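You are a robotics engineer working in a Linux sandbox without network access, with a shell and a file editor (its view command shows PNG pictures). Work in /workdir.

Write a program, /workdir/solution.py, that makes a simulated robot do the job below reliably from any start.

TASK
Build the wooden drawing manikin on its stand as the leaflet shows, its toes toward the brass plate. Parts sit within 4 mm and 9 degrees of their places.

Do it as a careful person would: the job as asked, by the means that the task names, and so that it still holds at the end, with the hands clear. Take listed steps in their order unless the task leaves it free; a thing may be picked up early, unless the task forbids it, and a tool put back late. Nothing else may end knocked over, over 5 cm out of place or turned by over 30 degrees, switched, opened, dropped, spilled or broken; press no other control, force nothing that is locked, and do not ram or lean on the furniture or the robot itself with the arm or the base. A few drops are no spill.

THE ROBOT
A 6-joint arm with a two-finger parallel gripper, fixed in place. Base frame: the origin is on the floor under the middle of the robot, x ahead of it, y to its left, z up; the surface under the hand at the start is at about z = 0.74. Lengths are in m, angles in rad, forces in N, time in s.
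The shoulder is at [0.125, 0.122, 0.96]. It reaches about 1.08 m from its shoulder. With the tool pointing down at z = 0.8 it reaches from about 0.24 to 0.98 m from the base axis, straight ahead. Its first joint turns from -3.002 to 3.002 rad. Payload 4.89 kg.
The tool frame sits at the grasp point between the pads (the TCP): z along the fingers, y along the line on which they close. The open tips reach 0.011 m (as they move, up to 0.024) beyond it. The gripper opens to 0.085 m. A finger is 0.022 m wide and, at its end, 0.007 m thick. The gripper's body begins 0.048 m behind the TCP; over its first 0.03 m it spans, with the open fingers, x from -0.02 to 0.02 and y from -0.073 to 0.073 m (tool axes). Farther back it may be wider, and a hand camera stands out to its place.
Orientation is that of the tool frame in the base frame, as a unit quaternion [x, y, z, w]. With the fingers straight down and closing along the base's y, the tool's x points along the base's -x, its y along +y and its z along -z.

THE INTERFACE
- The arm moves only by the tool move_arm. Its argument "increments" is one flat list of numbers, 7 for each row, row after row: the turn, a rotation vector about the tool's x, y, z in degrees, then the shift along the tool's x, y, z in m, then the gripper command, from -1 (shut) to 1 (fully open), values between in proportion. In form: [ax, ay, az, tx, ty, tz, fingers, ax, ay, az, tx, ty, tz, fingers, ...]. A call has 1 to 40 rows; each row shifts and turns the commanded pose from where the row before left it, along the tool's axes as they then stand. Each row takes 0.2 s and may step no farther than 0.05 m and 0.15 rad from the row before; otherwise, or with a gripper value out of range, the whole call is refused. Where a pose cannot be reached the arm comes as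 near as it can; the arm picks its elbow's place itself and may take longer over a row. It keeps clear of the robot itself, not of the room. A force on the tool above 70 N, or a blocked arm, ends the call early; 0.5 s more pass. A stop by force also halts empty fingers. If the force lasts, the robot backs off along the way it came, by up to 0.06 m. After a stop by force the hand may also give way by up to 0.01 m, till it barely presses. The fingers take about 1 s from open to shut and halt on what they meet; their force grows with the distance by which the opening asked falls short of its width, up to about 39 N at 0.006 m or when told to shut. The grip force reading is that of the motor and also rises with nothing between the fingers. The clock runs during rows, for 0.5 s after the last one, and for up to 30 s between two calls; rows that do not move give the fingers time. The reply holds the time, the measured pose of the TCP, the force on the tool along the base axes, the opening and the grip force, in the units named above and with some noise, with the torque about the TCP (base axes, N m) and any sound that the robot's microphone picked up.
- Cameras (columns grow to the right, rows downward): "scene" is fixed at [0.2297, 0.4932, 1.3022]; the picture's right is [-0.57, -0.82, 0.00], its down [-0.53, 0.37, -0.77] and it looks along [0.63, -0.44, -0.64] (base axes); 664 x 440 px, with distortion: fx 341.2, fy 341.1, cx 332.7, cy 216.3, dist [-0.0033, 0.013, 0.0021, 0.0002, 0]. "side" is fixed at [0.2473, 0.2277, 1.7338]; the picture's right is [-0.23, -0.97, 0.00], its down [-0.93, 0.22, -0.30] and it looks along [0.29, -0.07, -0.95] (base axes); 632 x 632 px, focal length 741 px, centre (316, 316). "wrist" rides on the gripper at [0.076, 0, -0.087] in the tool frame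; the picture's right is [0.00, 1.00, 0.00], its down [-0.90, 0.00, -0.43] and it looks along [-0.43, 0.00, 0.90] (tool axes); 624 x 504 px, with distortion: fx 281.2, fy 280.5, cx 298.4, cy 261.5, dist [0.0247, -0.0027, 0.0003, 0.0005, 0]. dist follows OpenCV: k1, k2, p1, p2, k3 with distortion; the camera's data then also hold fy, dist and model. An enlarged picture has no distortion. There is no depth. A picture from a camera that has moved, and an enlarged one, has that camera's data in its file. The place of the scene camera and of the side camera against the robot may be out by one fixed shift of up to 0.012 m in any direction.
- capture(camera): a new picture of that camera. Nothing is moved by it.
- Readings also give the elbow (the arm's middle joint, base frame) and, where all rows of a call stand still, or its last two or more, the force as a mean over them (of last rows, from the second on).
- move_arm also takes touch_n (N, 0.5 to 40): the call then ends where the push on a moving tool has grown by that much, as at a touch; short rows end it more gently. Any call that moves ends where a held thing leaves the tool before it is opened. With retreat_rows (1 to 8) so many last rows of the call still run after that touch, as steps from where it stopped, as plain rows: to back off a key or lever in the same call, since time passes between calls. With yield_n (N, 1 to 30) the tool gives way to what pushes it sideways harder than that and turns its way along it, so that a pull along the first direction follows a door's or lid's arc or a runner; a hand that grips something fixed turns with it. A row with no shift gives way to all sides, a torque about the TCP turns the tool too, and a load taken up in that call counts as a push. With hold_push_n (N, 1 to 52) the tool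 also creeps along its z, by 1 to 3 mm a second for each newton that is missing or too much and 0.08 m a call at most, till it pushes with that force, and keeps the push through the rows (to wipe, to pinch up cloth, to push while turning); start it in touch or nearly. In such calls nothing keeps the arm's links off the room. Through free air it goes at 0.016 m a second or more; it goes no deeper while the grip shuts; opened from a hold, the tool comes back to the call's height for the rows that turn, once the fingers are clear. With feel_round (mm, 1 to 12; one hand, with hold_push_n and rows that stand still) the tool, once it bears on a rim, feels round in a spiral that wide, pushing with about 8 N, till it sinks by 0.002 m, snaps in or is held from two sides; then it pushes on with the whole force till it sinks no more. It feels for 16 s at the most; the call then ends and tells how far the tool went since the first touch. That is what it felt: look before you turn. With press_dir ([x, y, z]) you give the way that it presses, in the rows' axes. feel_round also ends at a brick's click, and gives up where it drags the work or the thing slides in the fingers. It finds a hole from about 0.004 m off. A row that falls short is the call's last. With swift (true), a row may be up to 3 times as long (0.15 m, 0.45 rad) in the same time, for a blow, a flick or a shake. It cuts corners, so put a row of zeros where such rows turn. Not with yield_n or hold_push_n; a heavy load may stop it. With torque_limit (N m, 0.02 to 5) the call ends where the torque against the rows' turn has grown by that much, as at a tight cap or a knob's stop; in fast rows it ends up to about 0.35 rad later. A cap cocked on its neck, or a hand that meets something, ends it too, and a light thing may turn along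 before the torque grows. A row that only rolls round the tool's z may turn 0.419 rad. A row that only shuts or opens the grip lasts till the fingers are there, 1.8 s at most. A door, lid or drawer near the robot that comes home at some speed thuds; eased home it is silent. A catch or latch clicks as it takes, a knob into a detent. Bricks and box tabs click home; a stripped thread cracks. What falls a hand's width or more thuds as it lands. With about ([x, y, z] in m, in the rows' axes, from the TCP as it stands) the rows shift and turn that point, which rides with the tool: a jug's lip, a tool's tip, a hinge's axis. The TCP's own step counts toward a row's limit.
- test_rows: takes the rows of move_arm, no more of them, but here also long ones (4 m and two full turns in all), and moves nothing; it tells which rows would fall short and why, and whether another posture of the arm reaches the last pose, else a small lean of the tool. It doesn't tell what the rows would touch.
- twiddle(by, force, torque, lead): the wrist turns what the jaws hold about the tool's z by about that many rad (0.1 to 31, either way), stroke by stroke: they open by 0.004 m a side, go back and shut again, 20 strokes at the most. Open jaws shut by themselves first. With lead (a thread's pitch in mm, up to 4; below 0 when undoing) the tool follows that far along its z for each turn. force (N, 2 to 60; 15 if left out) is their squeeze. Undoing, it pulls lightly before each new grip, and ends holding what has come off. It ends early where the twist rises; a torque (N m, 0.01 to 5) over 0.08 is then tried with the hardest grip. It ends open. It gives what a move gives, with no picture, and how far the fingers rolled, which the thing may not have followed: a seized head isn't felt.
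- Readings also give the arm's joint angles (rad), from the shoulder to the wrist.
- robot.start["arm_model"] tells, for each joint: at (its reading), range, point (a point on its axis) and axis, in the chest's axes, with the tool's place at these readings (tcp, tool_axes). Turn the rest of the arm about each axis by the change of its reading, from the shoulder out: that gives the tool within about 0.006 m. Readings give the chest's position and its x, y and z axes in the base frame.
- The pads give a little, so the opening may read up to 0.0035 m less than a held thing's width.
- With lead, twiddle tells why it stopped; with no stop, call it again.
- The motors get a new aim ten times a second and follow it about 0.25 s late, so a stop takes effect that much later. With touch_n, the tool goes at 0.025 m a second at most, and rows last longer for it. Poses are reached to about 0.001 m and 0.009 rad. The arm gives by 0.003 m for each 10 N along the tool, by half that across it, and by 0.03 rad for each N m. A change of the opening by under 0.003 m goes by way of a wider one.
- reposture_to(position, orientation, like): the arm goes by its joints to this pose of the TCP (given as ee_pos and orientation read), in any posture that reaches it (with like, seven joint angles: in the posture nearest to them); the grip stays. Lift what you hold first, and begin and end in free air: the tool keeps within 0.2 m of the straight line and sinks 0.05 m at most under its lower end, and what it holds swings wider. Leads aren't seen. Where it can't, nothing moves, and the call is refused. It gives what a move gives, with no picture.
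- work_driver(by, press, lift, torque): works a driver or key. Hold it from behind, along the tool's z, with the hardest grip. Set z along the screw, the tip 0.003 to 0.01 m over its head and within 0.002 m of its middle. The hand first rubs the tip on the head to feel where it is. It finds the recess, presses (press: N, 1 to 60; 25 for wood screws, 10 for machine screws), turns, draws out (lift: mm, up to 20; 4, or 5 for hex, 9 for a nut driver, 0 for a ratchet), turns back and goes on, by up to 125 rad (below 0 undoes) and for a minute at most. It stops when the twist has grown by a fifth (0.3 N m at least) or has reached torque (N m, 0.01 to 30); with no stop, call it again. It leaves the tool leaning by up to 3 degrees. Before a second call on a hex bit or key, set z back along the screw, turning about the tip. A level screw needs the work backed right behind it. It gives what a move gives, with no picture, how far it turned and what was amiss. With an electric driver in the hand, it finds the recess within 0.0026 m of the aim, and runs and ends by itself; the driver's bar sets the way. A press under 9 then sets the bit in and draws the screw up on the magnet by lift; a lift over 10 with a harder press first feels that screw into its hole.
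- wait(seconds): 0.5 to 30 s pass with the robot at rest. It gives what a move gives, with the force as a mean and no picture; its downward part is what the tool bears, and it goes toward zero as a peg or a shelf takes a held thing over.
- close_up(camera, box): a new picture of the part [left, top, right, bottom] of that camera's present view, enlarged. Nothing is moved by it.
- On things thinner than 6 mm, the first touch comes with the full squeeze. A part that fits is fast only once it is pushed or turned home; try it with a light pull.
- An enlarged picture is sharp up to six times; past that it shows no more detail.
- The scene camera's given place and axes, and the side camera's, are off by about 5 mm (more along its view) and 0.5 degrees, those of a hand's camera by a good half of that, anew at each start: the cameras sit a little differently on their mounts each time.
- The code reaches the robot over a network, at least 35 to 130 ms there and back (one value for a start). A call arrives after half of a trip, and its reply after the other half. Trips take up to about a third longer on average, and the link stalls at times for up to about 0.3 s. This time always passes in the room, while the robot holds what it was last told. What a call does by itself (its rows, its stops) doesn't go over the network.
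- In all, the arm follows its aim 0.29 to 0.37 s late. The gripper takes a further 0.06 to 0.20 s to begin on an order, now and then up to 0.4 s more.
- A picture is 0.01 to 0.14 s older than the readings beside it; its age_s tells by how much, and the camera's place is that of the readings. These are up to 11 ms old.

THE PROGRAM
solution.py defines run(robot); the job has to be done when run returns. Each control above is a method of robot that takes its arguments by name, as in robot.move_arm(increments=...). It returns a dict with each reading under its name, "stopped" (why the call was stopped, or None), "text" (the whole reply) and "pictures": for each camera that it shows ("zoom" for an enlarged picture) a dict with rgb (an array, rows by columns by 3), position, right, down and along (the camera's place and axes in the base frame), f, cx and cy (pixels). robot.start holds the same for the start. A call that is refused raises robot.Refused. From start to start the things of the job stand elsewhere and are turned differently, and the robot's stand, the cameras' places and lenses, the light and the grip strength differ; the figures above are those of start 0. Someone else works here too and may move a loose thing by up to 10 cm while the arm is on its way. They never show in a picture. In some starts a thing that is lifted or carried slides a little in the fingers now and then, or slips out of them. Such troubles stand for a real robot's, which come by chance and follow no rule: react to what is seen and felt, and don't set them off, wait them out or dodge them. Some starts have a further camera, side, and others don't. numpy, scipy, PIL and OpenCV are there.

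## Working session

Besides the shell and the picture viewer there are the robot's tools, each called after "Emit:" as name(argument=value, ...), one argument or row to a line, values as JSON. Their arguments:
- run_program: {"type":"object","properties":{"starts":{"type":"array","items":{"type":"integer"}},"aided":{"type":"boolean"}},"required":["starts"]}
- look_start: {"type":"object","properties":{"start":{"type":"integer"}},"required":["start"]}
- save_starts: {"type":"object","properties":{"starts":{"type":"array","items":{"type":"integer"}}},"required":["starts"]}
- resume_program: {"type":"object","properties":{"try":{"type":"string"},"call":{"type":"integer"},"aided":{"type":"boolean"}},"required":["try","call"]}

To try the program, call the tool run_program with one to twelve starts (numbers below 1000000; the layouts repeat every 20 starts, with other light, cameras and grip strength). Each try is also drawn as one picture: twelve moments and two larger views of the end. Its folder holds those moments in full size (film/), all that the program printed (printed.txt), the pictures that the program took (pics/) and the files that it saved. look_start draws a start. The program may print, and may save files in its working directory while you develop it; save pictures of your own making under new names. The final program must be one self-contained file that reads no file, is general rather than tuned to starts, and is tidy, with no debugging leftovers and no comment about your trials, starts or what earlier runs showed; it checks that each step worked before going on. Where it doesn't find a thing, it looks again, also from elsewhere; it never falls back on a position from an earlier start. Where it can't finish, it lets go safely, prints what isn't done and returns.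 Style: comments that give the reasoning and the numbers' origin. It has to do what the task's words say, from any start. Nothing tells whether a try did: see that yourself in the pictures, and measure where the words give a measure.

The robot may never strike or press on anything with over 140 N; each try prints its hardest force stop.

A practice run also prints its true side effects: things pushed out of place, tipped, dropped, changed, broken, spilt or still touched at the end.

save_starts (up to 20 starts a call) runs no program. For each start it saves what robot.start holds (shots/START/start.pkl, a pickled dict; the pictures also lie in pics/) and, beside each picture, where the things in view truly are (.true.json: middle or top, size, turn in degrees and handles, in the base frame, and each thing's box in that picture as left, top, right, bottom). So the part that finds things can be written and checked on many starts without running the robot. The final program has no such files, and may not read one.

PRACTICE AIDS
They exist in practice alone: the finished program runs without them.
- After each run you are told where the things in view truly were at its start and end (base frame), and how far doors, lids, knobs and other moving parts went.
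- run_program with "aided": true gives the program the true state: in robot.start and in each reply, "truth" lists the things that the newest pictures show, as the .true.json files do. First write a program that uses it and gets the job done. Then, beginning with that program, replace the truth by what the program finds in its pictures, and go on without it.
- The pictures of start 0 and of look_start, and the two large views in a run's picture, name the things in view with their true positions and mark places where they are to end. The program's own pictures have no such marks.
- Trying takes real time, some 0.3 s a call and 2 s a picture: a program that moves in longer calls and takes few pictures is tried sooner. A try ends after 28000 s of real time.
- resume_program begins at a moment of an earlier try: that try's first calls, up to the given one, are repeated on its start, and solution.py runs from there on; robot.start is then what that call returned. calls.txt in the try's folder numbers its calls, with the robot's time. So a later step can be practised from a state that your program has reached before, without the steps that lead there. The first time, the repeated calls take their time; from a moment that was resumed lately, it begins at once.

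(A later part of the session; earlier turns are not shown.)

```bash
cd /workdir; cat src/h_look.py
```

```text
# ---------------------------------------------------------------- looking round

SURVEY_HEIGHT = 1130   # of the TCP: the fingertips then pass 100 mm over the leaflet, the tallest thing on the table
KIT = ["foot", "shin", "thigh", "upper arm", "forearm"] * 2 + ["pelvis", "waist ball", "chest", "head"]


def bearing_of(point):
    return np.degrees(np.arctan2(point[1], point[0]))


class Lookout:
    """Moves the hand's camera about and keeps the room's record of where things are."""

    def __init__(self, robot):
        self.arm = Arm(robot)
        self.room = Room(self.arm.kin)
        self.load = None
        self.missing = list(KIT)   # the kinds of the parts whose place is not known
        self.misleading = []       # poses of the tool from which the stand has wrongly seemed shifted

    @property
    def loose(self):
        return [thing for thing in self.room.things if thing.kind in KIT and thing not in self.room.built
                and not (self.load and thing is self.load.thing)]

    def forget(self, thing):
        self.room.things.remove(thing)
        self.missing.append(thing.kind)

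    # ------------------------------------------------------------ pictures

    def way_to(self, goal, opening=None):
        """The best way to goal that the robot itself agrees to, as Room.routes gives them; or None."""
        arm, room = self.arm, self.room
        gaps = arm.gap, opening or arm.gap
        ways = room.carries(arm.aim, goal, self.load) if self.load else room.routes(arm.aim, goal, gaps)
        for across, inward in itertools.islice(ways, 24):
            anywhere, at_goal = arm.objections(across + inward)
            if not anywhere:
                return across, inward
            if at_goal:
                break
        return None

    def back_out(self):
        """If no way is seen out from among the things, go gently back the way that the hand came in."""
        arm, room, way = self.arm, self.room, [self.arm.aim]
        if not room.is_trapped(arm.aim, arm.gap):
            return
        while arm.trail and not (room.keeps_off(way[-1], arm.gap) and room.passable(way[-1], arm.gap)):
            way += line(way[-1], arm.trail.pop(), 10)
        arm.follow(way, touch_n=10)
        arm.trail = []

    def view_from(self, point, choices, ray=(0, 0, 1)):
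        """Go to the first free place of choices (distance, azimuth, tilt) that has point on that ray of the camera."""
        arm, room = self.arm, self.room
        for distance, azimuth, tilt in choices:
            turn = pointing(azimuth, tilt)
            goal = shift(*point - moved(turn @ arm.mount, unit(ray) * distance)) @ turn
            lower = shift(0, 0, -20) @ goal
            if room.keeps_off(lower, arm.gap) and room.passable(lower, arm.gap, self.load) \
                    and room.clearance(goal, arm.gap, self.load) > 25 and (way := self.way_to(goal)):
                arm.travel(way[0] + way[1])
                return True
        return False

    def zoom(self, points):
        """A picture that these points just fill, enlarged at most the six times that stay sharp."""
        lens = self.arm.lens
        size = np.array(lens["rgb"].shape[1::-1])
        local = moved(inverse(self.arm.pose @ self.arm.mount), points)
        at = lens["f"] * local[:, :2] / np.maximum(local[:, 2:], 10) + [lens["cx"], lens["cy"]]
        low, high = np.clip(at.min(0), 0, size), np.clip(at.max(0), 0, size)
        half = size / 2 * np.clip(((high - low + 24) / size).max(), 1 / 6, 1)
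        middle = np.clip((low + high) / 2, half, size - half)
        return self.arm.picture(tuple(np.round(np.r_[middle - half, middle + half])))

    def tiles(self):
        """The upper three fifths of the picture, which the fingers leave free, in two halves that overlap."""
        height, width = self.arm.lens["rgb"].shape[:2]
        return [self.arm.picture((left * width, 0, (left + 0.6) * width, 0.6 * height)) for left in (0, 0.4)]

    def fit(self, things, views, freedom, doubt, pivot=None, **more):
        if self.load and self.load.thing not in things:
            self.load.thing.pose = views[0].tool @ self.load.grip
        others = [thing for thing in self.room.things if thing not in things]
        pivot = upright(things[0].pose[:3, 3], 0) if pivot is None else pivot
        return Fit(things, others, views, self.arm.mount, pivot, freedom, doubt, **more)

    def refit(self, thing, views, doubt):
        """Fit a part that lies loose. One on its side may have rolled or may lean on something, which it takes two
        views to tell."""
        tipping = (0.3, 4, 4) if lean_of(thing.pose) > 5 and len(views) > 1 else (0.05, 0, 0)
        return self.fit([thing], views, (doubt, doubt, *tipping, 6), doubt,
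                        upright(moved(thing.pose, thing.shape.mass_centre), 0))

    # ------------------------------------------------------------ the stand and what stands round it

    def views_from_above(self, stops):
        """A picture from each of the stops (bearing, azimuth, tilt) that is in reach, high over all things."""
        arm, views = self.arm, []
        for bearing, azimuth, tilt in stops:
            goal = about("z", bearing) @ shift(540, 0, SURVEY_HEIGHT) @ pointing(azimuth, tilt)
            if way := arm.kin.swing(arm.aim, goal, 45):
                arm.travel(way)
                views.append(arm.picture())
        return views

    def find_leaflet(self, views, stand):
        """The leaflet's pose, or None. Its print gives its plane; where it stands in that plane, its edges tell."""
        rough, width = spot_leaflet(views, self.arm.mount, stand)
        facing = bearing_of(stand if rough is None else moved(rough, (0, 75, 0)))
        if width < 340 and abs(facing + 17) < 50:   # the print is 380 mm wide, so some of it was out of the pictures
            views = views + self.views_from_above([(facing + turn, 180 - 1.5 * turn, 35) for turn in (-10, 10)])
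            rough, _ = spot_leaflet(views, self.arm.mount, stand)
        best = 0.75, None
        for along in range(-150, 151, 25) if rough is not None else []:
            leaflet = Thing("leaflet", rough @ shift(along, 0, 0))
            fit = self.fit([leaflet], views, (12, 12, 0.01, 0, 0, 3), 12, leaflet.pose, mount_freedom=(3, 0.3))
            if fit.match > best[0] and fit.points > 100:
                best = fit.match, fit.change @ leaflet.pose
        return best[1]

    def find_scene(self):
        """The stand, the leaflet and, if it shows, the rack: well enough to keep clear of them."""
        arm, room, views = self.arm, self.room, []
        arm.go(shift(0, 0, SURVEY_HEIGHT - arm.aim[2, 3]) @ arm.aim, 40)
        ahead = [(15, 180, 0), (15, 180, 35), (-17, 180, 35), (-17, 180, 0), (-50, 180, 0), (-50, 180, 35)]
        aside = [(-45, 130, 15), (-30, 180, -15), (-15, 130, 20), (-15, 230, 20), (0, 180, -15), (15, 230, 15)]
        for stops in (ahead[::1 if bearing_of(arm.aim[:3, 3]) > -17 else -1], aside, ahead):
            views += self.views_from_above(stops)
            middle = spot_stand(views, arm.mount, room.table)
            if middle is None:
                continue
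            foot = np.r_[middle[:2], room.table]
            cast = table_colour(views, arm.mount, foot)
            arm.cast, views = arm.cast * cast, [view.without(cast) for view in views]
            leaflet = self.find_leaflet(views, foot)
            if leaflet is not None:
                room.stand = Thing("stand", stand_pose(views, arm.mount, middle, room.table))
                room.leaflet = Thing("leaflet", leaflet)
                room.things, room.built = [room.stand, room.leaflet], [room.stand]
                return self.note_rack(views)
        raise Hopeless("the stand and its leaflet are not to be seen")

    def note_rack(self, views):
        """Put the rack on record if it shows. If it has been shifted, so have the parts on it."""
        room = self.room
        poses = [spot_rack(view, view.tool @ self.arm.mount, room.table) for view in views]
        poses = [pose for pose in poses if pose is not None]
        if not poses or room.rack and apart(poses[0], room.rack.pose)[0] < 15:
            return
        for thing in self.loose if room.rack else []:
            if self.ground_at(thing.middle) == room.table + 12:
                self.forget(thing)
        if room.rack:
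            room.things.remove(room.rack)
        room.rack = Thing("rack", poses[0])
        room.things.append(room.rack)

    def view_stand(self):
        """Pictures of the stand from all round: steep and flat in turn, and high and low in the picture."""
        stand, views = self.room.stand, []
        for turn, tilt, row in ((60, 25, 0), (120, -10, 0.15), (180, 45, -0.4), (240, -10, 0), (300, 35, -0.3)):
            choices = [(distance, bearing_of(stand.middle) + turn, lean)
                       for distance in range(240, 500, 30) for lean in (tilt, tilt - 15)]
            if self.view_from(moved(stand.pose, (0, 0, 40)), choices, (0, -0.35 if self.load else row, 1)):
                views += [self.zoom(moved(stand.pose, stand.shape.pieces[0].points)), self.arm.picture()]
        return views

    def move_built(self, change):
        for thing in self.room.built:
            thing.pose = change @ thing.pose

    def spin_of_stand(self, angle):
        """The change of pose that turns the stand about the middle of its disc."""
        disc = self.room.stand.pose @ shift(0, -6, 0)
        return disc @ about("z", angle) @ inverse(disc)

    def respot_stand(self, views):
        """Put the stand's rough pose on record, if it shows in these views."""
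        arm, room = self.arm, self.room
        middle = spot_stand(views, arm.mount, room.table)
        if middle is not None:
            self.move_built(stand_pose(views, arm.mount, middle, room.table) @ inverse(room.stand.pose))
        return middle is not None

    def find_turn(self, views):
        """Fingers and manikin may hide the plate, so try every turn. A fit draws in from 20 degrees off."""
        stand, found = self.room.stand, []
        for yaw in range(0, 360, 20):
            fit = self.fit(self.room.built, views, (6, 6, 0.01, 0, 0, 6), 8)
            found.append((fit.match - 0.08 * bool(yaw), fit.change @ stand.pose))
            self.move_built(self.spin_of_stand(20))
        self.move_built(max(found, key=lambda pair: pair[0])[1] @ inverse(stand.pose))

    def measure_stand(self, calibrate=False):
        """The stand's exact pose from all round; with calibrate, also the table's height and the camera's mount."""
        arm, room = self.arm, self.room
        for turn in (180, 130, 230, 180):
            choices = [(distance, bearing_of(room.stand.middle) + turn, 15) for distance in (560, 520, 480)]
            if self.view_from(room.stand.pose[:3, 3], choices, (0, -0.35, 1)):
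                self.respot_stand([arm.picture()])
            views = self.view_stand()
            if len(views) < 6 or not self.respot_stand(views):
                continue
            self.find_turn(views[1::2])
            fit = self.fit(room.built, views, (6, 6, 1 if calibrate else 0.01, 0, 0, 6), 8,
                           mount_freedom=(4, 0.4) if calibrate else (0, 0))
            # If the stand was shifted between two views, some of them disagree with the rest.
            if fit.match > 0.6 and fit.worst > 0.45:
                self.move_built(fit.change)
                arm.mount, room.table = fit.mount, room.stand.pose[2, 3]
                return
        raise Hopeless("the stand is not to be found")

    def stand_has_moved(self):
        """Whether the stand seems to be no longer where it was, by what shows of it from here. If so, find it again."""
        room, here, before = self.room, self.arm.pose, self.room.stand.pose
        if any(np.all(np.less(apart(here, pose), (20, 10))) for pose in self.misleading):
            return False
        fit = self.fit(room.built, [self.arm.picture()], (3, 3, 0.05, 0, 0, 2), 3)
        distance, angle = apart(before, fit.change @ before)
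        # One slanting view may be off by 5 mm or 3 degrees, and by more if it shows only a short piece of the edge.
        if fit.points < 40 or fit.match > 0.45 and (fit.points < 100 or distance < 5.5 and angle < 3.5):
            return False
        self.measure_stand()
        self.misleading = self.misleading + [here] if apart(before, room.stand.pose)[0] < 2 else []
        return True

    # ------------------------------------------------------------ loose parts

    def spots(self):
        """Places that cover the strip of table before the leaflet; a scan takes in about 600 x 350 mm."""
        room = self.room
        x = moved(inverse(room.leaflet.pose), room.stand.middle)[0]
        return [moved(room.leaflet.pose, (x + along, -out, 0)) for out, alongs in
                ((220, (-250, 20, 290)), (360, (250, -30, -300)), (80, (-350, -50, 250)), (250, (480, -550)))
                for along in alongs]

    def look_down_on(self, spot, turn=0):
        """From about 450 mm over the spot, with the spot amid the free part of the picture."""
        facing = yaw_of(self.room.leaflet.pose) - 90 + turn
        choices = [(distance, azimuth, tilt) for tilt in (0, 12, 25) for distance in (480, 430)
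                   for azimuth in (facing, bearing_of(spot) + 180 + turn)]
        return self.view_from(np.r_[spot[:2], self.room.table], choices, (0, -0.35, 1))

    def patches(self, view):
        """The patches of wood that nothing known accounts for."""
        room, camera = self.room, view.tool @ self.arm.mount
        known = [(piece, pose) for piece, pose in posed(room.things) if piece.colour != "blue"
                 and piece is not room.stand.shape.pieces[0]]
        zoom = view.f / (camera[2, 3] - room.table)
        margin = cv2.getStructuringElement(cv2.MORPH_ELLIPSE, (int(2 * zoom) * 2 + 1,) * 2)
        covered = cv2.dilate(silhouette(view, camera, known) | hidden(view, camera, []), margin)
        stand = cv2.dilate(silhouette(view, camera, posed([room.stand])), margin, iterations=2)
        wood, bright, found = wood_mask(view, zoom, stand) & ~covered, shades(view)[2], []
        # The floor has the colour of wood and merges with a part at the table's edge; but it is wider, and darker.
        floor = cv2.dilate(wide_part(wood, 35 * zoom), margin)
        covered, shore = covered | floor, cv2.dilate(floor, margin)
        for contour in cv2.findContours(wood & ~floor, cv2.RETR_EXTERNAL, cv2.CHAIN_APPROX_NONE)[0]:
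            if contour.min() > 1 and np.all(contour.max(0) < view.size - 2) and cv2.contourArea(contour) > 40:
                mask = cv2.drawContours(np.zeros_like(covered), [contour], -1, 1, cv2.FILLED) & ~covered
                if not np.any(mask & shore) or cv2.mean(bright, mask)[0] > 1.15 * cv2.mean(bright, floor)[0]:
                    found.append(Patch(view, camera, mask, covered, room.table + 25))
        # From a forearm seen end on, 15 mm across, to the chest seen flat; and not behind the leaflet's foot.
        return [patch for patch in found if 110 < patch.area < 5000
                and moved(inverse(room.leaflet.pose), patch.place)[1] < 200]

    def patch_at(self, view, place, within):
        near = [patch for patch in self.patches(view) if np.linalg.norm((patch.place - place)[:2]) < within]
        return max(near, key=lambda patch: patch.area, default=None)

    def ground_at(self, place):
        """The height of what a part at this place lies on: rack, stand or table."""
        room = self.room
        if np.all(abs(moved(inverse(room.rack.pose), place)[:2]) < (90, 60)):
            return room.table + 12
        return room.table + 20 * (np.linalg.norm((place - moved(room.stand.pose, (0, -6, 0)))[:2]) < 68)

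    def flat_part(self, things, patch, views):
        """Of parts that lie flat, the one that fits best; and how well, from 0 to 1."""
        found = []
        for thing in things:
            fit = self.refit(thing, views, 3)
            thing.pose = fit.change @ thing.pose
            aside = presence(views[-1], views[-1].tool @ self.arm.mount, thing, self.room.things)
            found.append(((patch.overlap(thing) + fit.match + aside + 0.05 * (lean_of(thing.pose) < 5)) / 3, thing))
        return max(found, key=lambda pair: pair[0], default=(0, None))

    def leaning_part(self, views, place, flat):
        """The missing part that fits the views when it may lie any way, if it does so clearly better than flat."""
        patches = [patch for view in views if (patch := self.patch_at(view, place, 45))]
        if len(patches) < 2:
            return None

        def score(thing, fit):
            return (np.mean([patch.overlap(thing) for patch in patches]) + fit.match) / 2

        best, part = max(0.68, score(flat, self.refit(flat, views, 0.5)) + 0.04 if flat else 0), None
        for thing in [thing for kind in sorted(set(self.missing)) for thing in leaning_guesses(patches, kind)]:
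            fit = self.fit([thing], views, (1.5, 1.5, 1.5, 6, 6, 6), 2, upright(thing.middle, 0))
            thing.pose = fit.change @ thing.pose
            if score(thing, fit) > best and thing.corners[:, 2].min() > self.room.table - 3:
                best, part = score(thing, fit), thing
        return part

    def identify(self, view, place):
        """If a missing part fits the patch at this place, seen in view and then from aside, put it on record."""
        room, patch = self.room, self.patch_at(view, place, 20)
        if not patch or not self.missing:
            return
        ground, few = self.ground_at(patch.place), len(set(self.missing)) <= 3
        things = guesses(patch, sorted(set(self.missing)), ground)
        if not things and not few:
            return
        # From above alone, a foot or a pelvis on its head looks like one that is upright, a thigh like the ball.
        place = np.r_[patch.place[:2], ground + 20]
        views = [view] + self.side_view(place, [view])
        score, part = self.flat_part(things, patch, views)
        part = part if score > 0.73 else None
        if few and score < 0.9:
            part = self.leaning_part(views + self.side_view(place, views), place, part) or part
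        if part:
            if part.kind == "forearm" and ground == room.table + 12 and lean_of(part.pose) < 5:
                # Its hand shows its turn only roughly, but it is packed square to the rack.
                part.pose = upright(part.pose[:3, 3], yaw_of(room.rack.pose))
            self.missing.remove(part.kind)
            room.things.append(part)

    def side_view(self, place, earlier):
        """A list of one picture of this place, slanting by 30 degrees from another side than earlier ones; or none."""
        room, now = self.room, yaw_of(self.arm.aim @ about("x", 180))
        seen_from = np.array([unit((view.tool @ self.arm.mount)[:3, 3] - place) for view in earlier])

        def awkwardness(azimuth):
            way = moved(about("z", azimuth) @ about("y", 30), (0, 0, 1))
            blocked = first_hit(posed(room.things), place + 280 * way, CUBE * 10 - 280 * way)
            in_front = sum(posed(room.things)[i][0].colour in ("steel", "wood", "paper") for i in blocked if i >= 0)
            return abs(wrapped(azimuth - now)) + 300 * np.any(seen_from @ way > 0.9) + 50 * in_front

        azimuths = sorted(now + np.arange(0, 360, 30), key=awkwardness)
        choices = [(distance, azimuth, 18) for some in (azimuths[:6], azimuths)
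                   for distance in (280, 360, 440) for azimuth in some]
        return [self.zoom(place + CUBE * (50, 50, 35))] if self.view_from(place, choices, (0, -0.25, 1)) else []

    def scan(self, spot, turn=0):
        """Look down on a spot: strike off the parts that are no longer there, and identify what is new."""
        if not self.look_down_on(spot, turn):
            return
        if self.arm.gap < OPEN - 5:
            self.arm.fingers(OPEN)
        room, views = self.room, self.tiles()
        self.note_rack(views)
        if room.rack and np.linalg.norm(room.rack.middle - spot) < 150:
            fit = self.fit([room.rack], views, (6, 6, 0.01, 0, 0, 3), 10)
            room.rack.pose = fit.change @ room.rack.pose if fit.match > 0.6 else room.rack.pose
        for view in views:
            for thing in self.loose:
                if presence(view, view.tool @ self.arm.mount, thing, room.things) < 0.5:
                    self.forget(thing)
        places = []
        for view in views if room.rack and self.missing else []:
            for place in [patch.place for patch in self.patches(view)]:
                if np.linalg.norm((place - spot)[:2]) < 330 and all(np.linalg.norm(place - p) > 15 for p in places):
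                    places.append(place)
        for view, place in [(self.zoom(place + CUBE * (55, 55, 25)), place) for place in places]:
            self.identify(view, place)

    def search(self, kind, near=None):
        """Look for the missing parts: first near a place, then all over. If one of this kind is not known by
        then, go on from other sides."""
        room = self.room
        for spot in self.spots():
            if not room.rack:
                self.scan(spot)
        if not room.rack:
            raise Hopeless("the rack is not to be seen")
        if near is None:
            stops = [(room.rack.middle, 0)] + [(spot, 0) for spot in self.spots()[1:]]
        else:
            stops = [(near, 0), (near + (60, 0, 0), 70)] \
                + [(spot, 0) for spot in sorted(self.spots(), key=lambda spot: np.linalg.norm(spot - near))]
        for round_stops in (stops, [(spot + (40, 40, 0), -60) for spot in self.spots()[:9]], stops):
            for spot, turn in round_stops:
                self.scan(spot, turn)
                if not self.missing:
                    return
            if kind in [thing.kind for thing in self.loose]:
                return
            # One part that was taken for another keeps that other from being found, so begin afresh.
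            for thing in self.loose if round_stops is not stops else []:
                self.forget(thing)
        raise Hopeless(f"the {kind} is not to be found")
```

```bash
cd /workdir; cat src/f_plan.py
```

```text
# ---------------------------------------------------------------- keeping clear of things

FAR = 30.0          # clearances are worked out only up to this
CARRY_HEIGHT = 80   # on its way the hand stays this far over the table: over the tallest loose part, wherever it is
CARRY_STEP = 20     # for each row of 0.2 s with a part in the fingers
CUBE = np.array(list(itertools.product((-1, 1), repeat=3)))


def box_distance(points, boxes):
    """The least distance from any of the points to any of the boxes (low corner, high corner)."""
    points = points[np.all((points > boxes[:, 0].min(0) - FAR) & (points < boxes[:, 1].max(0) + FAR), axis=1)]
    if not len(points):
        return FAR
    outside = np.maximum(np.maximum(boxes[:, :1] - points, points - boxes[:, 1:]), 0)
    return min(FAR, np.sqrt((outside ** 2).sum(2).min()))


def segment_distance(points, a, b):
    share = np.clip((points - a) @ (b - a) / ((b - a) @ (b - a)), 0, 1)
    return np.linalg.norm(points - a - share[..., None] * (b - a), axis=-1)


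def box_corners(boxes):
    return (boxes.mean(1)[:, None] + CUBE * (boxes[:, 1:] - boxes[:, :1]) / 2).reshape(-1, 3)


def hand_corners(tool, gap, load=None):
    """The corners of the boxes round the hand and its load, in the base frame."""
    half = box_corners(hand_boxes(gap))
    held = [moved(load.grip, box_corners(load.box))] if load else []
    return moved(tool, np.vstack([half, half * (1, -1, 1)] + held))


def hand_bottom(tool, gap, load=None):
    return hand_corners(tool, gap, load)[:, 2].min()


class Load:
    """A part in the fingers: grip is its pose in the tool frame."""

    def __init__(self, thing, grip, gap):
        self.thing, self.grip, self.gap = thing, grip, gap
        self.likeness = None
        self.box = np.array([[thing.shape.low, thing.shape.high]])


class Room:
    """What is known to stand on the table, and ways for the arm between those things."""

    def __init__(self, kin):
        self.kin = kin
        self.table = 740.0   # as the robot's description gives it, till the stand has been measured
        self.things = []
        self.built = []      # of these, the stand and what is on it
        self.stand = self.rack = self.leaflet = None

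    def clearance(self, tool, gap, load=None, but=None, going_up=False):
        """The room left round arm, hand and load; negative out of reach. With going_up, what is lower doesn't count."""
        q = self.kin.joints(tool)
        if q is None:
            return -1.0
        links, boxes, bottom = self.kin.chain(q)[1], hand_boxes(gap), hand_bottom(tool, gap, load)
        # The robot keeps hand and wrist about 200 mm from its own column, and would fall short of such a pose.
        column = moved(tool, [(0, 0, 0), (100, 0, -100), (0, 0, -self.kin.hand)]) - self.kin.chest[:3, 3]
        if np.hypot(column[:, 0], column[:, 1]).min() < 215 or hand_bottom(tool, gap) < self.table + 0.5:
            return -1.0
        least = FAR
        if self.leaflet:
            # The wall may be right behind the leaflet's prop, and need not be quite parallel to it.
            ends = [moved(tool, (60, 0, -110))] + [end for link in links[2:] for end in link[:2]]
            least = min(least, 170 - 45 - moved(inverse(self.leaflet.pose), ends)[:, 1].max())
        for thing in self.things:
            if thing is but or (load and thing is load.thing):
                continue
            middle, reach = thing.middle, thing.shape.radius + FAR
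            near_links = [link for link in links if segment_distance(middle, *link[:2]) < reach + link[2]]
            if not near_links and np.linalg.norm(middle - moved(tool, (0, 0, -60))) > reach + 135:
                continue
            cloud = moved(thing.pose, thing.shape.cloud)
            if going_up:
                cloud = cloud[cloud[:, 2] > bottom - 0.8]
            if not len(cloud):
                continue
            points = moved(inverse(tool), cloud)
            if load:
                least = min(least, box_distance(moved(inverse(load.grip), points), load.box))
            points[:, 1] = np.abs(points[:, 1])
            least = min(least, box_distance(points, boxes))
            for a, b, radius in near_links:
                least = min(least, segment_distance(cloud[::3], a, b).min() - radius - 6)
        return least

    def keeps_off(self, tool, gap):
        """Whether the hand would be clear of the stand even if someone had shifted it by 100 mm."""
        points = hand_corners(tool, gap) - self.stand.pose[:3, 3]
        built = np.vstack([thing.corners for thing in self.built]) - self.stand.pose[:3, 3]
        built = built[built[:, 2] > points[:, 2].min() - 15]
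        if not len(built):
            return True
        points = points[points[:, 2] < built[:, 2].max() + 15]
        return np.hypot(points[:, 0], points[:, 1]).min() > np.hypot(built[:, 0], built[:, 1]).max() + 115

    def passable(self, tool, gap, load=None):
        return hand_bottom(tool, gap, load) > self.table + CARRY_HEIGHT - 5 and self.clearance(tool, gap, load) > 18

    def way_out(self, corners, gap, load, step):
        """The poses through corners, of which the first may be close to things and the last is in open space; or None.
        A pause at each corner keeps the lagging arm from cutting it."""
        if not self.passable(corners[-1], gap, load):
            return None
        left = self.clearance(corners[0], gap, load, going_up=True)
        least, poses = np.clip(left / 2, 0.5, 10), [corners[0]]
        # If it touches something at first, the hand has 25 mm to get clear of that, and a load a limb's length.
        grace = left < 1
        for a, b in zip(corners, corners[1:]):
            length, rise, gone = apart(a, b)[0], b[2, 3] - a[2, 3], 0
            while gone < length - 1:
                # Steps of little more than the room that is left can't jump the rod.
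                gone = min(length, gone + max(left, 0) + 3)
                pose, brushing = shift(*(b - a)[:3, 3] * gone / length) @ a, grace and rise > 30 and gone < 70
                left = self.clearance(pose, gap, None if brushing else load, load and load.thing, going_up=rise > -1)
                if left <= (-0.5 if grace and gone <= 25 else least):
                    return None
            if length > 1:
                poses, grace = poses + line(a, b, step) + [b] * 2, False
        return poses

    def exits(self, pose, top, gap):
        """Ways for the empty hand from pose to open space at the height top: straight up, or first out from under
        the manikin or the leaflet; and then as far from the stand as is needed."""
        away = unit((moved(pose, (0, 0, -80)) - self.stand.pose[:3, 3]) * (1, 1, 0) + 1e-6)
        inward = unit((self.kin.chest[:3, 3] - pose[:3, 3]) * (1, 1, 0))
        steps = [moved(about("z", turn), away * distance) for turn in (0, 60, -60) for distance in (60, 130)]
        for aside in [pose] + [shift(*step) @ pose for step in steps] + [pose @ shift(0, 0, -60)]:
            # Far out, the arm gets higher only by drawing in.
            rise = max(0, top - aside[2, 3])
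            lifts = (shift(*inward * distance + (0, 0, rise)) @ aside for distance in range(0, 200, 20))
            raised = next((lift for lift in lifts if self.kin.joints(lift) is not None), pose)
            outs = (shift(*away * distance) @ raised for distance in range(0, 240, 30))
            outside = next((out for out in outs if self.keeps_off(out, gap)), None)
            way = outside is not None and self.way_out([pose, aside, raised, outside], gap, None, 45)
            if way:
                yield way

    def heights(self, lowest):
        """The heights of the TCP at which a way across is sought: up to where the hand is well over all things."""
        return np.arange(lowest, self.table + 560, 35)

    def is_trapped(self, pose, gap):
        return not any(way for top in self.heights(pose[2, 3])[::-1] for way in self.exits(pose, top, gap))

    def swings(self, a, b):
        """Ways from a to b: one swing of the joints, or two that go wider round the robot's column."""
        direct = self.kin.swing(a, b, 45)
        if direct:
            yield direct
            middle = direct[len(direct) // 2]
            middle = shift(*unit((middle[:3, 3] - self.kin.chest[:3, 3]) * (1, 1, 0)) * 130) @ middle
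            halves = self.kin.swing(a, middle, 45), self.kin.swing(middle, b, 45)
            if all(halves):
                yield halves[0] + halves[1]

    def routes(self, start, goal, gaps):
        """Clear ways for the empty hand, the lowest first. Each is two lists of poses: through open space, and in
        to the goal. gaps are the fingers' openings for the two."""
        for top in self.heights(min(start[2, 3], goal[2, 3])):
            outs = list(itertools.islice(self.exits(start, top, gaps[0]), 2))
            ins = list(itertools.islice(self.exits(goal, top, gaps[1]), 2)) if outs else []
            for out, back in itertools.product(outs, ins):
                for across in self.swings(out[-1], back[-1]):
                    if all(self.keeps_off(pose, gaps[0]) and self.passable(pose, gaps[0]) for pose in across):
                        yield out[1:] + across, back[-2::-1]

    def glide(self, a, b, via, load):
        """Clear poses that take the load level and straight from a over the points via to b; or None.
        The hand turns as in a swing of the joints."""
        qa, qb, middle = self.kin.joints(a), self.kin.joints(b), moved(load.grip, load.thing.shape.middle)
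        corners = np.array([moved(a, middle)[:2], *via, moved(b, middle)[:2]])
        lengths = np.r_[0, np.cumsum(np.linalg.norm(np.diff(corners, axis=0), axis=1))]
        count = max(len(self.kin.swing(a, b, 45)), int(lengths[-1] / CARRY_STEP) + 1)
        bottom, poses = hand_bottom(a, load.gap, load), [a]
        for share in np.arange(1, count + 1) / count:
            turn = frame(self.kin.chain(qa + (qb - qa) * share)[0][:3, :3])
            place = [np.interp(share * lengths[-1], lengths, values) for values in corners.T] - moved(turn, middle)[:2]
            pose = shift(*place, bottom - hand_bottom(turn, load.gap, load)) @ turn
            if not self.passable(pose, load.gap, load) \
                    or np.abs(self.kin.joints(pose) - self.kin.joints(poses[-1])).max() > 0.5:
                return None
            poses += line(poses[-1], pose, 1.5 * CARRY_STEP)
        return poses[1:]

    def carries(self, start, goal, load):
        """Clear ways with a part in the fingers, as routes gives them. A part that falls from high up or near the
        table's front edge ends on the floor, so those come first that are low, short and not in front of the stand."""
        gap, stand = load.gap, self.stand.pose[:2, 3]
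        front = -self.leaflet.pose[:2, 1]
        around = [moved(about("z", angle), (1, 0, 0))[:2] for angle in range(0, 360, 30)]
        offsets = [np.zeros(2)] + [way * distance for distance in (50, 100, 160) for way in around]
        vias = [[]] + [[stand + way * distance] for distance in (90, 130, 180) for way in around]
        bottoms = [hand_bottom(pose, gap, load) for pose in (start, goal)]

        def corners(end, top, offset):
            """From the start (0) or the goal (1): up and then aside, or aside and then down."""
            pose, rise = (start, goal)[end], top - bottoms[end]
            first = shift(0, 0, rise) if rise > 30 else shift(*offset, 0)
            return [pose, first @ pose, shift(*offset, rise) @ pose]

        @functools.cache
        def way_out(end, top, index):
            pose, corner, last = corners(end, top, offsets[index])
            under = shift(*offsets[index], 0) @ pose   # for a hand that has an arm of the manikin over it
            return self.way_out([pose, corner, last], gap, load, CARRY_STEP) \
                or index and self.way_out([pose, under, last], gap, load, CARRY_STEP)

        def risk(points):
            points = np.array(points)
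            weights = points[:, 2] - self.table + 2 * np.maximum(0, (points[:, :2] - stand) @ front)
            return np.linalg.norm(np.diff(points, axis=0), axis=1) @ (weights[1:] + weights[:-1])

        plans = []
        for top in [self.table + CARRY_HEIGHT + more for more in (0, 40, 100, 170, 240, 320)] + bottoms:
            out = next(filter(None, (way_out(0, top, index) for index in range(len(offsets)))), None)
            for index, offset in enumerate(offsets if out else []):
                last = [pose[:3, 3] for pose in corners(1, top, offset)[::-1]]
                plans += [(risk([start[:3, 3], out[-1][:3, 3], *[(*point, last[0][2]) for point in via], *last]),
                           out, top, index, via) for via in vias]
        for _, out, top, index, via in sorted(plans, key=lambda plan: plan[0]):
            back = way_out(1, top, index)
            across = back and self.glide(out[-1], back[-1], via, load)
            if across:
                yield out[1:] + across, back[-2::-1]


# ---------------------------------------------------------------- choosing a grip

def across(*headings):
    """Frames whose y is a closing line square to a part's z, at these headings; with none given, at any."""
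    return [about("z", heading + 90) for heading in headings or range(0, 180, 15)]


ENDWISE = [about("x", 90)]   # along a part's z: good only for moving one that has fallen over out into the open
# Where a part may be gripped: (the point between the pads, its width there, the closing lines, a cost).
# Flat or long faces come first, as they turn a part square to the pads and keep it from tipping. No grip on a foot
# has its socket off the closing line: the push on the pin would swing it round between the pads.
GRIP_SITES = {
    "foot": [((0, -11.55, 8), 46.7, across(90), 0), ((0, -11.55, 2.5), 46.7, across(90), 30),
             ((0, 0, 16.4), 17, across(*range(45, 150, 15)), 45), ((0, 0, 10), 20, ENDWISE, 40)],
    "shin": [((0, 0, 43), 19.6, across(), 0), ((0, 0, 34), 68, ENDWISE, 60)],
    "thigh": [((0, 0, 36), 24.7, across(), 0), ((0, 0, 35), 70, ENDWISE, 60)],
    "pelvis": [((0, 0, 9), 32.2, across(90), 0), ((0, 0, 9), 57.9, across(0), 40), ((0, 0, 14), 28, ENDWISE, 0)],
    "waist ball": [((0, 0, 9), 26.4, across(90), 0), ((0, 0, 9), 26.4, across(), 20), ((0, 0, 9), 18, ENDWISE, 0)],
    "chest": [((0, 0, 35), 33.9, across(90), 0), ((0, 0, 52), 13.4, across(0), 90), ((0, 0, 33.6), 67.2, ENDWISE, 60)],
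    "head": [((0, 0, 22), 28.6, across(), 0), ((0, 0, 20), 40, ENDWISE, 40)],
    "upper arm": [((26, 0, 7.6), 15, across(90), 0), ((0, 0, 6), 21.9, across(75, 90, 105), 30),
                  ((24.7, 0, 7), 71.3, across(0), 70), ((26, 0, 7.6), 15, ENDWISE, 0)],
    "forearm": [((0, 0, 22), 14.9, across(90), 0), ((0, 0, 22), 14.9, across(60, 75, 105, 120), 10),
                ((0, 0, 16), 14.9, across(), 40),
                ((0, 0, 32.5), 65, [about("x", 85.5), about("x", 94.5)], 60)],   # it lies aslant by 4.5 degrees
}
PITCHES = sorted({*range(-180, 180, 10), *range(-135, 180, 90), -35, 35})
TIP_CLEARANCE = 1.8   # of the fingertips over what a part stands on: the arm's 1 mm of error, and some to spare


class Grip:
    """A way to hold a part: tool is the TCP's pose in the part's frame."""

    def __init__(self, tool, width, cost):
        self.tool, self.width, self.cost = tool, width, cost


def pad_spots(width):
    """Where on the pads a site may lie, as (cost, x, z) in the tool frame, the best first. Their middle, 5 mm beyond
    the TCP, holds best; but near the table only their lower corner gets to the site."""
    spots = []
    for x, inset in itertools.product((0, -3, 3, -6, 6, -8, 8, -10, 10), np.arange(1, fingertip(width) - 5)):
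        z, cost = fingertip(width) - inset, 0.1 * x ** 2 + 12 * max(0, 3 - min(inset, 11 - abs(x)))
        spots.append((np.hypot(2 * x, z - 5) + cost / 3, cost, x, z))
    return [spot[1:] for spot in sorted(spots)]


def grips(thing, end):
    """All the grips that suit a part both as it lies and in the pose end, whatever stands around it."""
    shape, poses = thing.shape, (thing.pose, end)
    ups = np.array([pose[2, :3] for pose in poses])
    for site, width, lines, cost in GRIP_SITES[thing.kind]:
        boxes, heights = hand_boxes(width + 2), (ups @ (site - shape.corners).T).max(1)
        corners, spots = hand_corners(np.eye(4), width - 2), np.array(pad_spots(width))
        for closing, side, pitch in itertools.product(lines, (0, 180), PITCHES):
            incline = np.abs(ups @ closing[:3, 1]).max()
            if incline > 0.6:
                continue
            turn = closing @ pointing(side, pitch)
            tool_ups = ups @ turn[:3, :3]
            slants = np.degrees(np.arccos(np.clip(-tool_ups[:, 2], -1, 1)))
            if slants.max() > 52:
                continue
            lifts = TIP_CLEARANCE - heights - (tool_ups @ corners.T).min(1)
            extra, taken = 0.015 * np.mean(slants ** 2) + 150 * incline, []
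            for spot_cost, x, z in spots[np.all(spots[:, 1:] @ tool_ups[:, ::2].T <= -lifts, axis=1)]:
                if any(np.hypot(x - other_x, z - other_z) < 7 for other_x, other_z in taken):
                    continue
                tool = shift(*site) @ turn @ shift(-x, 0, -z)
                points = moved(inverse(tool), shape.cloud)
                points[:, 1] = np.abs(points[:, 1])
                if box_distance(points, boxes[:3]) > 0.2 and box_distance(points, boxes[3:]) > 2.5:
                    yield Grip(tool, width, cost + extra + spot_cost + 25 * bool(taken))
                    # Only a part that has fallen over may lie where there is room just for the pads' tips or edges.
                    if lean_of(thing.pose) < 5:
                        break
                    taken.append((x, z))


@functools.cache
def pushes():
    """Poses in which the shut fingers can push along x, their lowest edge or corner at the origin; the steepest first.
    They never lean back, as they would then ride up on the part."""
    poses = []
    for tilt, side in [(0, 0), *itertools.product((20, 35, 50), (0, 90, -90, 45, -45))]:
        for spin in (0, 180, 90, 270):
            turn = pointing(side, tilt) @ about("z", side + spin)
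            tips = moved(turn, CUBE * (11, 8, 0) + (0, 0, fingertip(0)))
            poses.append(shift(*-tips[tips[:, 2] < tips[:, 2].min() + 1].mean(0)) @ turn)
    return poses


def along_pads(tool, rise):
    """The pose higher by rise that open fingers get to without touching what is between them."""
    way = (0, 0, 1) - tool[2, 1] * tool[:3, 1]
    return shift(*way * rise / way[2]) @ tool


def crowding(clearance):
    """The cost of little room: 2 mm is the least that the arm's error allows, 12 mm is as good as free."""
    return 100 * np.exp(-clearance / 3.5) if clearance > 2 else np.inf
```

```bash
cd /workdir; grep -c . /tmp/e1.txt /tmp/e2.txt; grep -o -i "[a-z ]*@[0-9]* [^|]*\(STUCK\|LOOP\|Error\|Traceback\)[^|]*" /tmp/e1.txt /tmp/e2.txt; cat dev/exp8.py; cat dev/dbg.py | head -120
```

```text
/tmp/e1.txt:5
/tmp/e2.txt:5
/tmp/e1.txt: forearm@55 w15>94 w15>94 w15>94 w15>94 w15>94 w15>94 w15>94 LOOP 117s
/tmp/e2.txt: forearm@137 w15>94 w15>94 w15>94 w15>94 w15>94 w15>94 w15>94 LOOP 115s
def run(robot):
    j=Job(robot); arm,room=j.arm,j.room; plain=j.check_seat
    def show(tag):
        j.zoom(room.stand.corners)
        for o in arm.robot.truth_:
            if ('upper arm' in o['name'] or 'chest' in o['name']) and o['centre'][2]>.9: log('PUSHTEST',tag,o['name'],o['centre'],o['tilt'],o['foot_top_z'])
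    def check(seat,thing):
        plain(seat,thing)
        if seat.kind!='upper arm' or np.linalg.norm(room.stand.middle[:2]-(497,170))>20: return
        j.check_seat=plain; show('before')
        top=j.place_of(seat)@shift(0,0,15.7+fingertip(0))@pointing(0,0)
        j.reach(lambda:shift(0,0,40)@top,0.1)
        for f in (8,25):
            t=arm.feel(shift(0,0,-14)@top,f,1); arm.rest(); log('PUSHTEST',f,t,arm.force,arm.pose[2,3]-top[2,3]); show('pressed')
            arm.go(shift(0,0,8)@top,3); arm.rest(); show('after')
        arm.go(shift(0,0,40)@top,6)
    j.check_seat=check
    try: j.build()
    except (Trouble,Hopeless) as e:
        print('stopped',e); j.give_up(); j.arm.robot.capture(camera='scene')
import pickle,time,sys,traceback
np.set_printoptions(precision=2,suppress=True,linewidth=200)
LOG=open('log.txt','w',buffering=1); T0=time.time(); NP=[0]; NC=[0]; TRUE={}; LASTV=[None]; RECN=[0,None]
def log(*a): print(f'[{time.time()-T0:.0f} #{NC[0]}]',*a,file=LOG)
def rec(d):
    if RECN[1] is None or RECN[1].tell()>3e7: RECN[0]+=1; RECN[1]=open(f'fits{RECN[0]}.pkl','wb')
    pickle.dump(d,RECN[1]); RECN[1].flush()
def overlay(view,mount,things,others=(),scale=1):
    im=view.rgb[...,::-1].copy()
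    at=outline(view,view.tool@mount,posed(things),posed(others),4)[1]
    for u in at: cv2.circle(im,(int(round(u[0])),int(round(u[1]))),1,(255,0,0),-1)
    return im
def save(name,im):
    NP[0]+=1; cv2.imwrite(f'ov_{NP[0]:03d}_{name.replace(" ","_")}.jpg',im,[1,80])
def d6(T): return np.r_[T[:3,3],np.degrees(rotvec(T))]
def packv(v): return dict(rgb=cv2.imencode('.jpg',v.rgb,[1,97,cv2.IMWRITE_JPEG_SAMPLING_FACTOR,cv2.IMWRITE_JPEG_SAMPLING_FACTOR_444])[1],f=v.f,cx=v.centre[0]+.5,cy=v.centre[1]+.5,tool=v.tool,gap=v.gap)
_fit=Lookout.fit; PEND=[]
def terr(self,t):
    """true middle less mine"""
    tr=getattr(self.arm.robot,'truth_',None)
    if not tr: return []
    c=[np.array(o['centre'])*1000-t.middle for o in tr if t.kind in o['name'] and 'centre' in o]
    if not c: return ['T?']
    o=[o for o in tr if t.kind in o['name'] and 'centre' in o][int(np.argmin([np.linalg.norm(x) for x in c]))]
    extra=['yaw %.1f'%wrapped(o['yaw']-yaw_of(t.pose),180)] if t.kind in('forearm','upper arm','chest') and 'yaw' in o else []
    return ['T',np.round(min(c,key=np.linalg.norm),1),*extra]
def flush():
    if not PEND: return
    P=PEND[:]; PEND.clear(); self,who,f,th,oth,views,freedom,doubt,k,mount=max(P,key=lambda p:p[2].match*min(1,p[2].points/60))
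    now=[Thing(a,f.change@b) for a,b in th]; others=[Thing(*o) for o in oth]
    save(who+'_'+th[0][0],overlay(views[-1 if who=='identify' else 0],f.mount,now,others))
    log(f'fit{NP[0]}',who,th[0][0],d6(inverse(f.pivot)@f.change@f.pivot),'match %.2f'%f.match,*(['worst %.2f'%f.worst] if len(views)>1 else []),f.points,*([] if who in('stand_has_moved','find_turn') else terr(self,now[0])),*([d6(inverse(mount)@f.mount)] if k.get('mount_freedom') else []),*(['of',np.array([p[2].match for p in P])[:12]] if len(P)>1 else []))
    rec(dict(n=NP[0],who=who,things=th,others=oth,views=[packv(v) for v in views],mount=mount,pivot=f.pivot,freedom=freedom,doubt=doubt,k=k))
def fit_dbg(self,things,views,freedom,doubt,pivot=None,**k):
    fr=sys._getframe(1); fr=fr.f_back if fr.f_code.co_name in('refit','find_on') else fr; who=fr.f_code.co_name; who={'flat_part':'identify'}.get(who,who)
    if PEND and (PEND[0][5][0] is not views[0] or PEND[0][1]!=who): flush()
    f=_fit(self,things,views,freedom,doubt,pivot,**k)
    PEND.append((self,who,f,[(t.kind,t.pose) for t in things],[(t.kind,t.pose) for t in self.room.things if t not in things],views,freedom,doubt,k,self.arm.mount))
    if who not in('identify','examine','leaning_part','find_turn','find_leaflet'): flush()
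    return f
Lookout.fit=fit_dbg
KNOWN={'stopped','text','time_s','ee_pos','orientation','force','ft_torque','finger_gap','finger_force','joint angles','elbow','chest position','chest axes','pictures','truth','mean force',"joints allow a turn about the tool's z of"}
class Spy:
    def __init__(s,r): s.r=r; s.start=r.start; s.Refused=r.Refused; s.job=None; s.end=None; s.truth_=None
    def __getattr__(s,n):
        def call(**k):
            flush(); r=getattr(s.r,n)(**k); NC[0]+=1; s.last=r
            if r.get('truth'): s.truth_=r['truth']
            if n=='test_rows' and 'short' in r['text']: log('       refused',len(k['increments'])//7,r['text'][:150])
            odd={a[:60]:str(b)[:80] for a,b in r.items() if a not in KNOWN and not a.startswith('stopped in row')}
            if 'ee_pos' in r:
                who=sys._getframe(1); names=[]
                while who and len(names)<6: names.append(who.f_code.co_name); who=who.f_back
                j=s.job; P=frame(Rotation.from_quat(r['orientation']).as_matrix(),np.array(r['ee_pos'])*1000)
                stop=r['stopped'] and ('TOUCH' if 'as much as' in r['stopped'] else 'STOP '+r['stopped'][:200])
                if ('insert' in names or 'press' in names) and s.end is not None and j.load:
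                    Rz=s.job.room.stand.pose[:3,:3]
                    log('      ',[q for q in names if q in('feel','rest','go','press')][0],Rz.T@s.end[:3,:3]@(inverse(s.end)@P@j.load.grip)[:3,3] if j.load.thing.kind!='forearm' else (inverse(j.place_of(s.seat))@P@j.load.grip)[:3,3],'F',Rz.T@r.get('mean force',r['force']),stop or '',odd or '')
                elif stop or odd or names[1]=='fingers': log('      ' if not(stop or odd) else '  !',*names[1:4],'gap',round(r['finger_gap']*1000,1),'F',r['force'],'z',r['ee_pos'][2],stop or '',odd or '')
            return r
        return call
_init=Lookout.__init__
def init_dbg(self,robot):
    spy=Spy(robot); _init(self,spy); spy.job=self; JOB[0]=self
Lookout.__init__=init_dbg
def wrap(cls,name,before=None,after=None):
    f=getattr(cls,name)
    def g(self,*a,**k):
        if before: before(self,*a,**k)
        try: r=f(self,*a,**k)
        except (Trouble,Hopeless) as e:
            flush()
            if not getattr(e,'logged',0): log('TROUBLE in',name,':',e); e.logged=1
            raise
        flush()
        if after: after(self,r,*a,**k)
        return r
    g.__code__=g.__code__.replace(co_name='_'); setattr(cls,name,g)
def slim(st):
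    if not hasattr(slim,'v'): w=dict(st['pictures']['wrist']); w['rgb']=np.zeros_like(w['rgb']); slim.v={k:v for k,v in st.items() if k not in('truth','pictures')}; slim.v['pictures']={'wrist':w}
    return slim.v
def state(self): return dict(things=[(t.kind,t.pose) for t in self.room.things],mount=self.arm.mount,cast=self.arm.cast,table=self.room.table,seats=[self.room.things.index(s.part) if s.part else None for s in self.seats],missing=list(self.missing),call=NC[0],aim=self.arm.aim,opening=self.arm.opening,lost_near=self.lost_near,start=slim(self.arm.robot.start))
STATES=[]
def b_step(s,seat):
    STATES.append(state(s)); pickle.dump(STATES,open('states.pkl','wb')); log('=====',seat.kind)
def b_ins(s,seat,end,*a): s.arm.robot.end=end; s.arm.robot.seat=seat; s.n0=NC[0]
wrap(Job,'insert',b_ins,lambda s,r,seat,end,*a:log('insert ->',r,'calls',NC[0]-s.n0,s.room.stand.pose[:3,:3].T@((s.arm.pose@s.load.grip)[:3,3]-end[:3,3])))
wrap(Job,'reseat',lambda s,seat:(log('RESEAT',s.height_on(seat,s.load.thing),round(lean_of(s.load.thing.pose),1)),b_ins(s,seat,s.nearest_end(seat,s.load.thing))))
wrap(Job,'step',b_step)
wrap(Handler,'take',lambda s,t,g,*a:log('take',t.kind,np.round(t.middle),'lean',round(lean_of(t.pose)),'cost',round(g.cost),'w',g.width,'pitch',round(lean_of(g.tool@about('x',180))),'com',np.round(moved(inverse(g.tool),t.shape.mass_centre))))
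_ng=Likeness.new_grip; _lk=Likeness.__init__; JOB=[None]
def lk(self,view,mount,thing,grip): _lk(self,view,mount,thing,grip); self.view=view
Likeness.__init__=lk
def new_grip(self,view):
    g,score=_ng(self,view); j=JOB[0]; t=j.load.thing; t.pose=view.tool@j.load.grip; e0=terr(j,t)
    m=np.eye(4) if g is None else g@inverse(self.grip); t.pose=view.tool@m@j.load.grip
    im=view.rgb[...,::-1].copy()
    for u in view.pixels(moved(inverse(self.mount)@m,self.strokes[0])): cv2.circle(im,(int(u[0]),int(u[1])),1,(255,0,0),-1)
    save('slide_'+t.kind,im)
    log(f'fit{NP[0]}','held' if g is None else 'SLID',t.kind,'score %.2f'%score,*(['HIDDEN'] if j.is_hidden(t) else []),'gap %.1f'%view.gap,*e0,*([] if g is None else ['by',t.middle-moved(view.tool@j.load.grip,t.shape.middle),'turn',d6(m)[3:],*terr(j,t)]))
    rec(dict(n=NP[0],who='slide',things=[(t.kind,view.tool@self.grip)],others=[],views=[packv(self.view),packv(view)],mount=self.mount,grip=self.grip,err=e0))
    return g,score
Likeness.new_grip=new_grip
def b_id(s,*a): s.n1=len(s.room.things)
wrap(Lookout,'identify',b_id,lambda s,r,v,p:log('identify',np.round(p[:2]),'%.2f'%s.flat,'->',*((s.room.things[-1].kind,np.round(s.room.things[-1].middle,1),round(yaw_of(s.room.things[-1].pose)),'lean',round(lean_of(s.room.things[-1].pose))) if len(s.room.things)>s.n1 else ['none'])))
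def a_flat(s,r,things,patch,views):
    s.flat=r[0]
def a_lean(s,r,views,place,flat):
    log('LEANING',len(views),'->',r and (r.kind,np.round(r.middle),round(lean_of(r.pose)),*terr(s,r)),'flat was',flat and (flat.kind,round(lean_of(flat.pose))))
    NP[0]+=1; rec(dict(n=NP[0],who='lean',things=[(t.kind,t.pose) for t in (r,flat) if t],others=[(t.kind,t.pose) for t in s.room.things],views=[packv(v) for v in views],mount=s.arm.mount,place=place,missing=list(s.missing),table=s.room.table,truth=s.arm.robot.truth_))
    cv2.imwrite(f'ov_{NP[0]:03d}_lean.jpg',np.hstack([overlay(v,s.arm.mount,[t for t in [r or flat] if t],s.room.things) for v in views]),[1,80])
wrap(Lookout,'flat_part',None,a_flat); wrap(Lookout,'leaning_part',None,a_lean); Lookout.flat=0
wrap(Lookout,'scan',lambda s,spot,turn=0:log('scan',np.round(spot[:2]),turn,'missing',len(s.missing)))
wrap(Lookout,'forget',lambda s,t:log('FORGET',t.kind,np.round(t.middle)))
wrap(Lookout,'find_scene',None,lambda s,r:log('scene stand',s.room.stand.middle,round(yaw_of(s.room.stand.pose)),'leaflet',moved(s.room.leaflet.pose,(0,97,0))[:2],round(yaw_of(s.room.leaflet.pose)),'rack',s.room.rack and s.room.rack.middle,'cast',s.arm.cast))
wrap(Lookout,'measure_stand',lambda s,**k:log('MEASURE STAND'),lambda s,r,**k:log('stand',s.room.stand.middle,round(yaw_of(s.room.stand.pose),1),'table',round(s.room.table,2)))
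wrap(Handler,'set_down',lambda s,e:log('SET DOWN',np.round(e[0][:3,3]),round(lean_of(e[0])),len(e)))
wrap(Job,'unload',lambda s,seat:log('UNLOAD gap',round(s.arm.gap,1),np.round(s.arm.pose[:3,3])))
wrap(Job,'measure_carrier',None,lambda s,r,seat:log('arms',*[f"{t.kind} {np.round(moved(inverse(s.room.stand.pose),t.pose[:3,3])[:2],1)} {wrapped(yaw_of(t.pose)-yaw_of(s.room.stand.pose),180):.1f}" for t in s.room.built if t.kind in('chest','upper arm')]))
def verdict(s):
```

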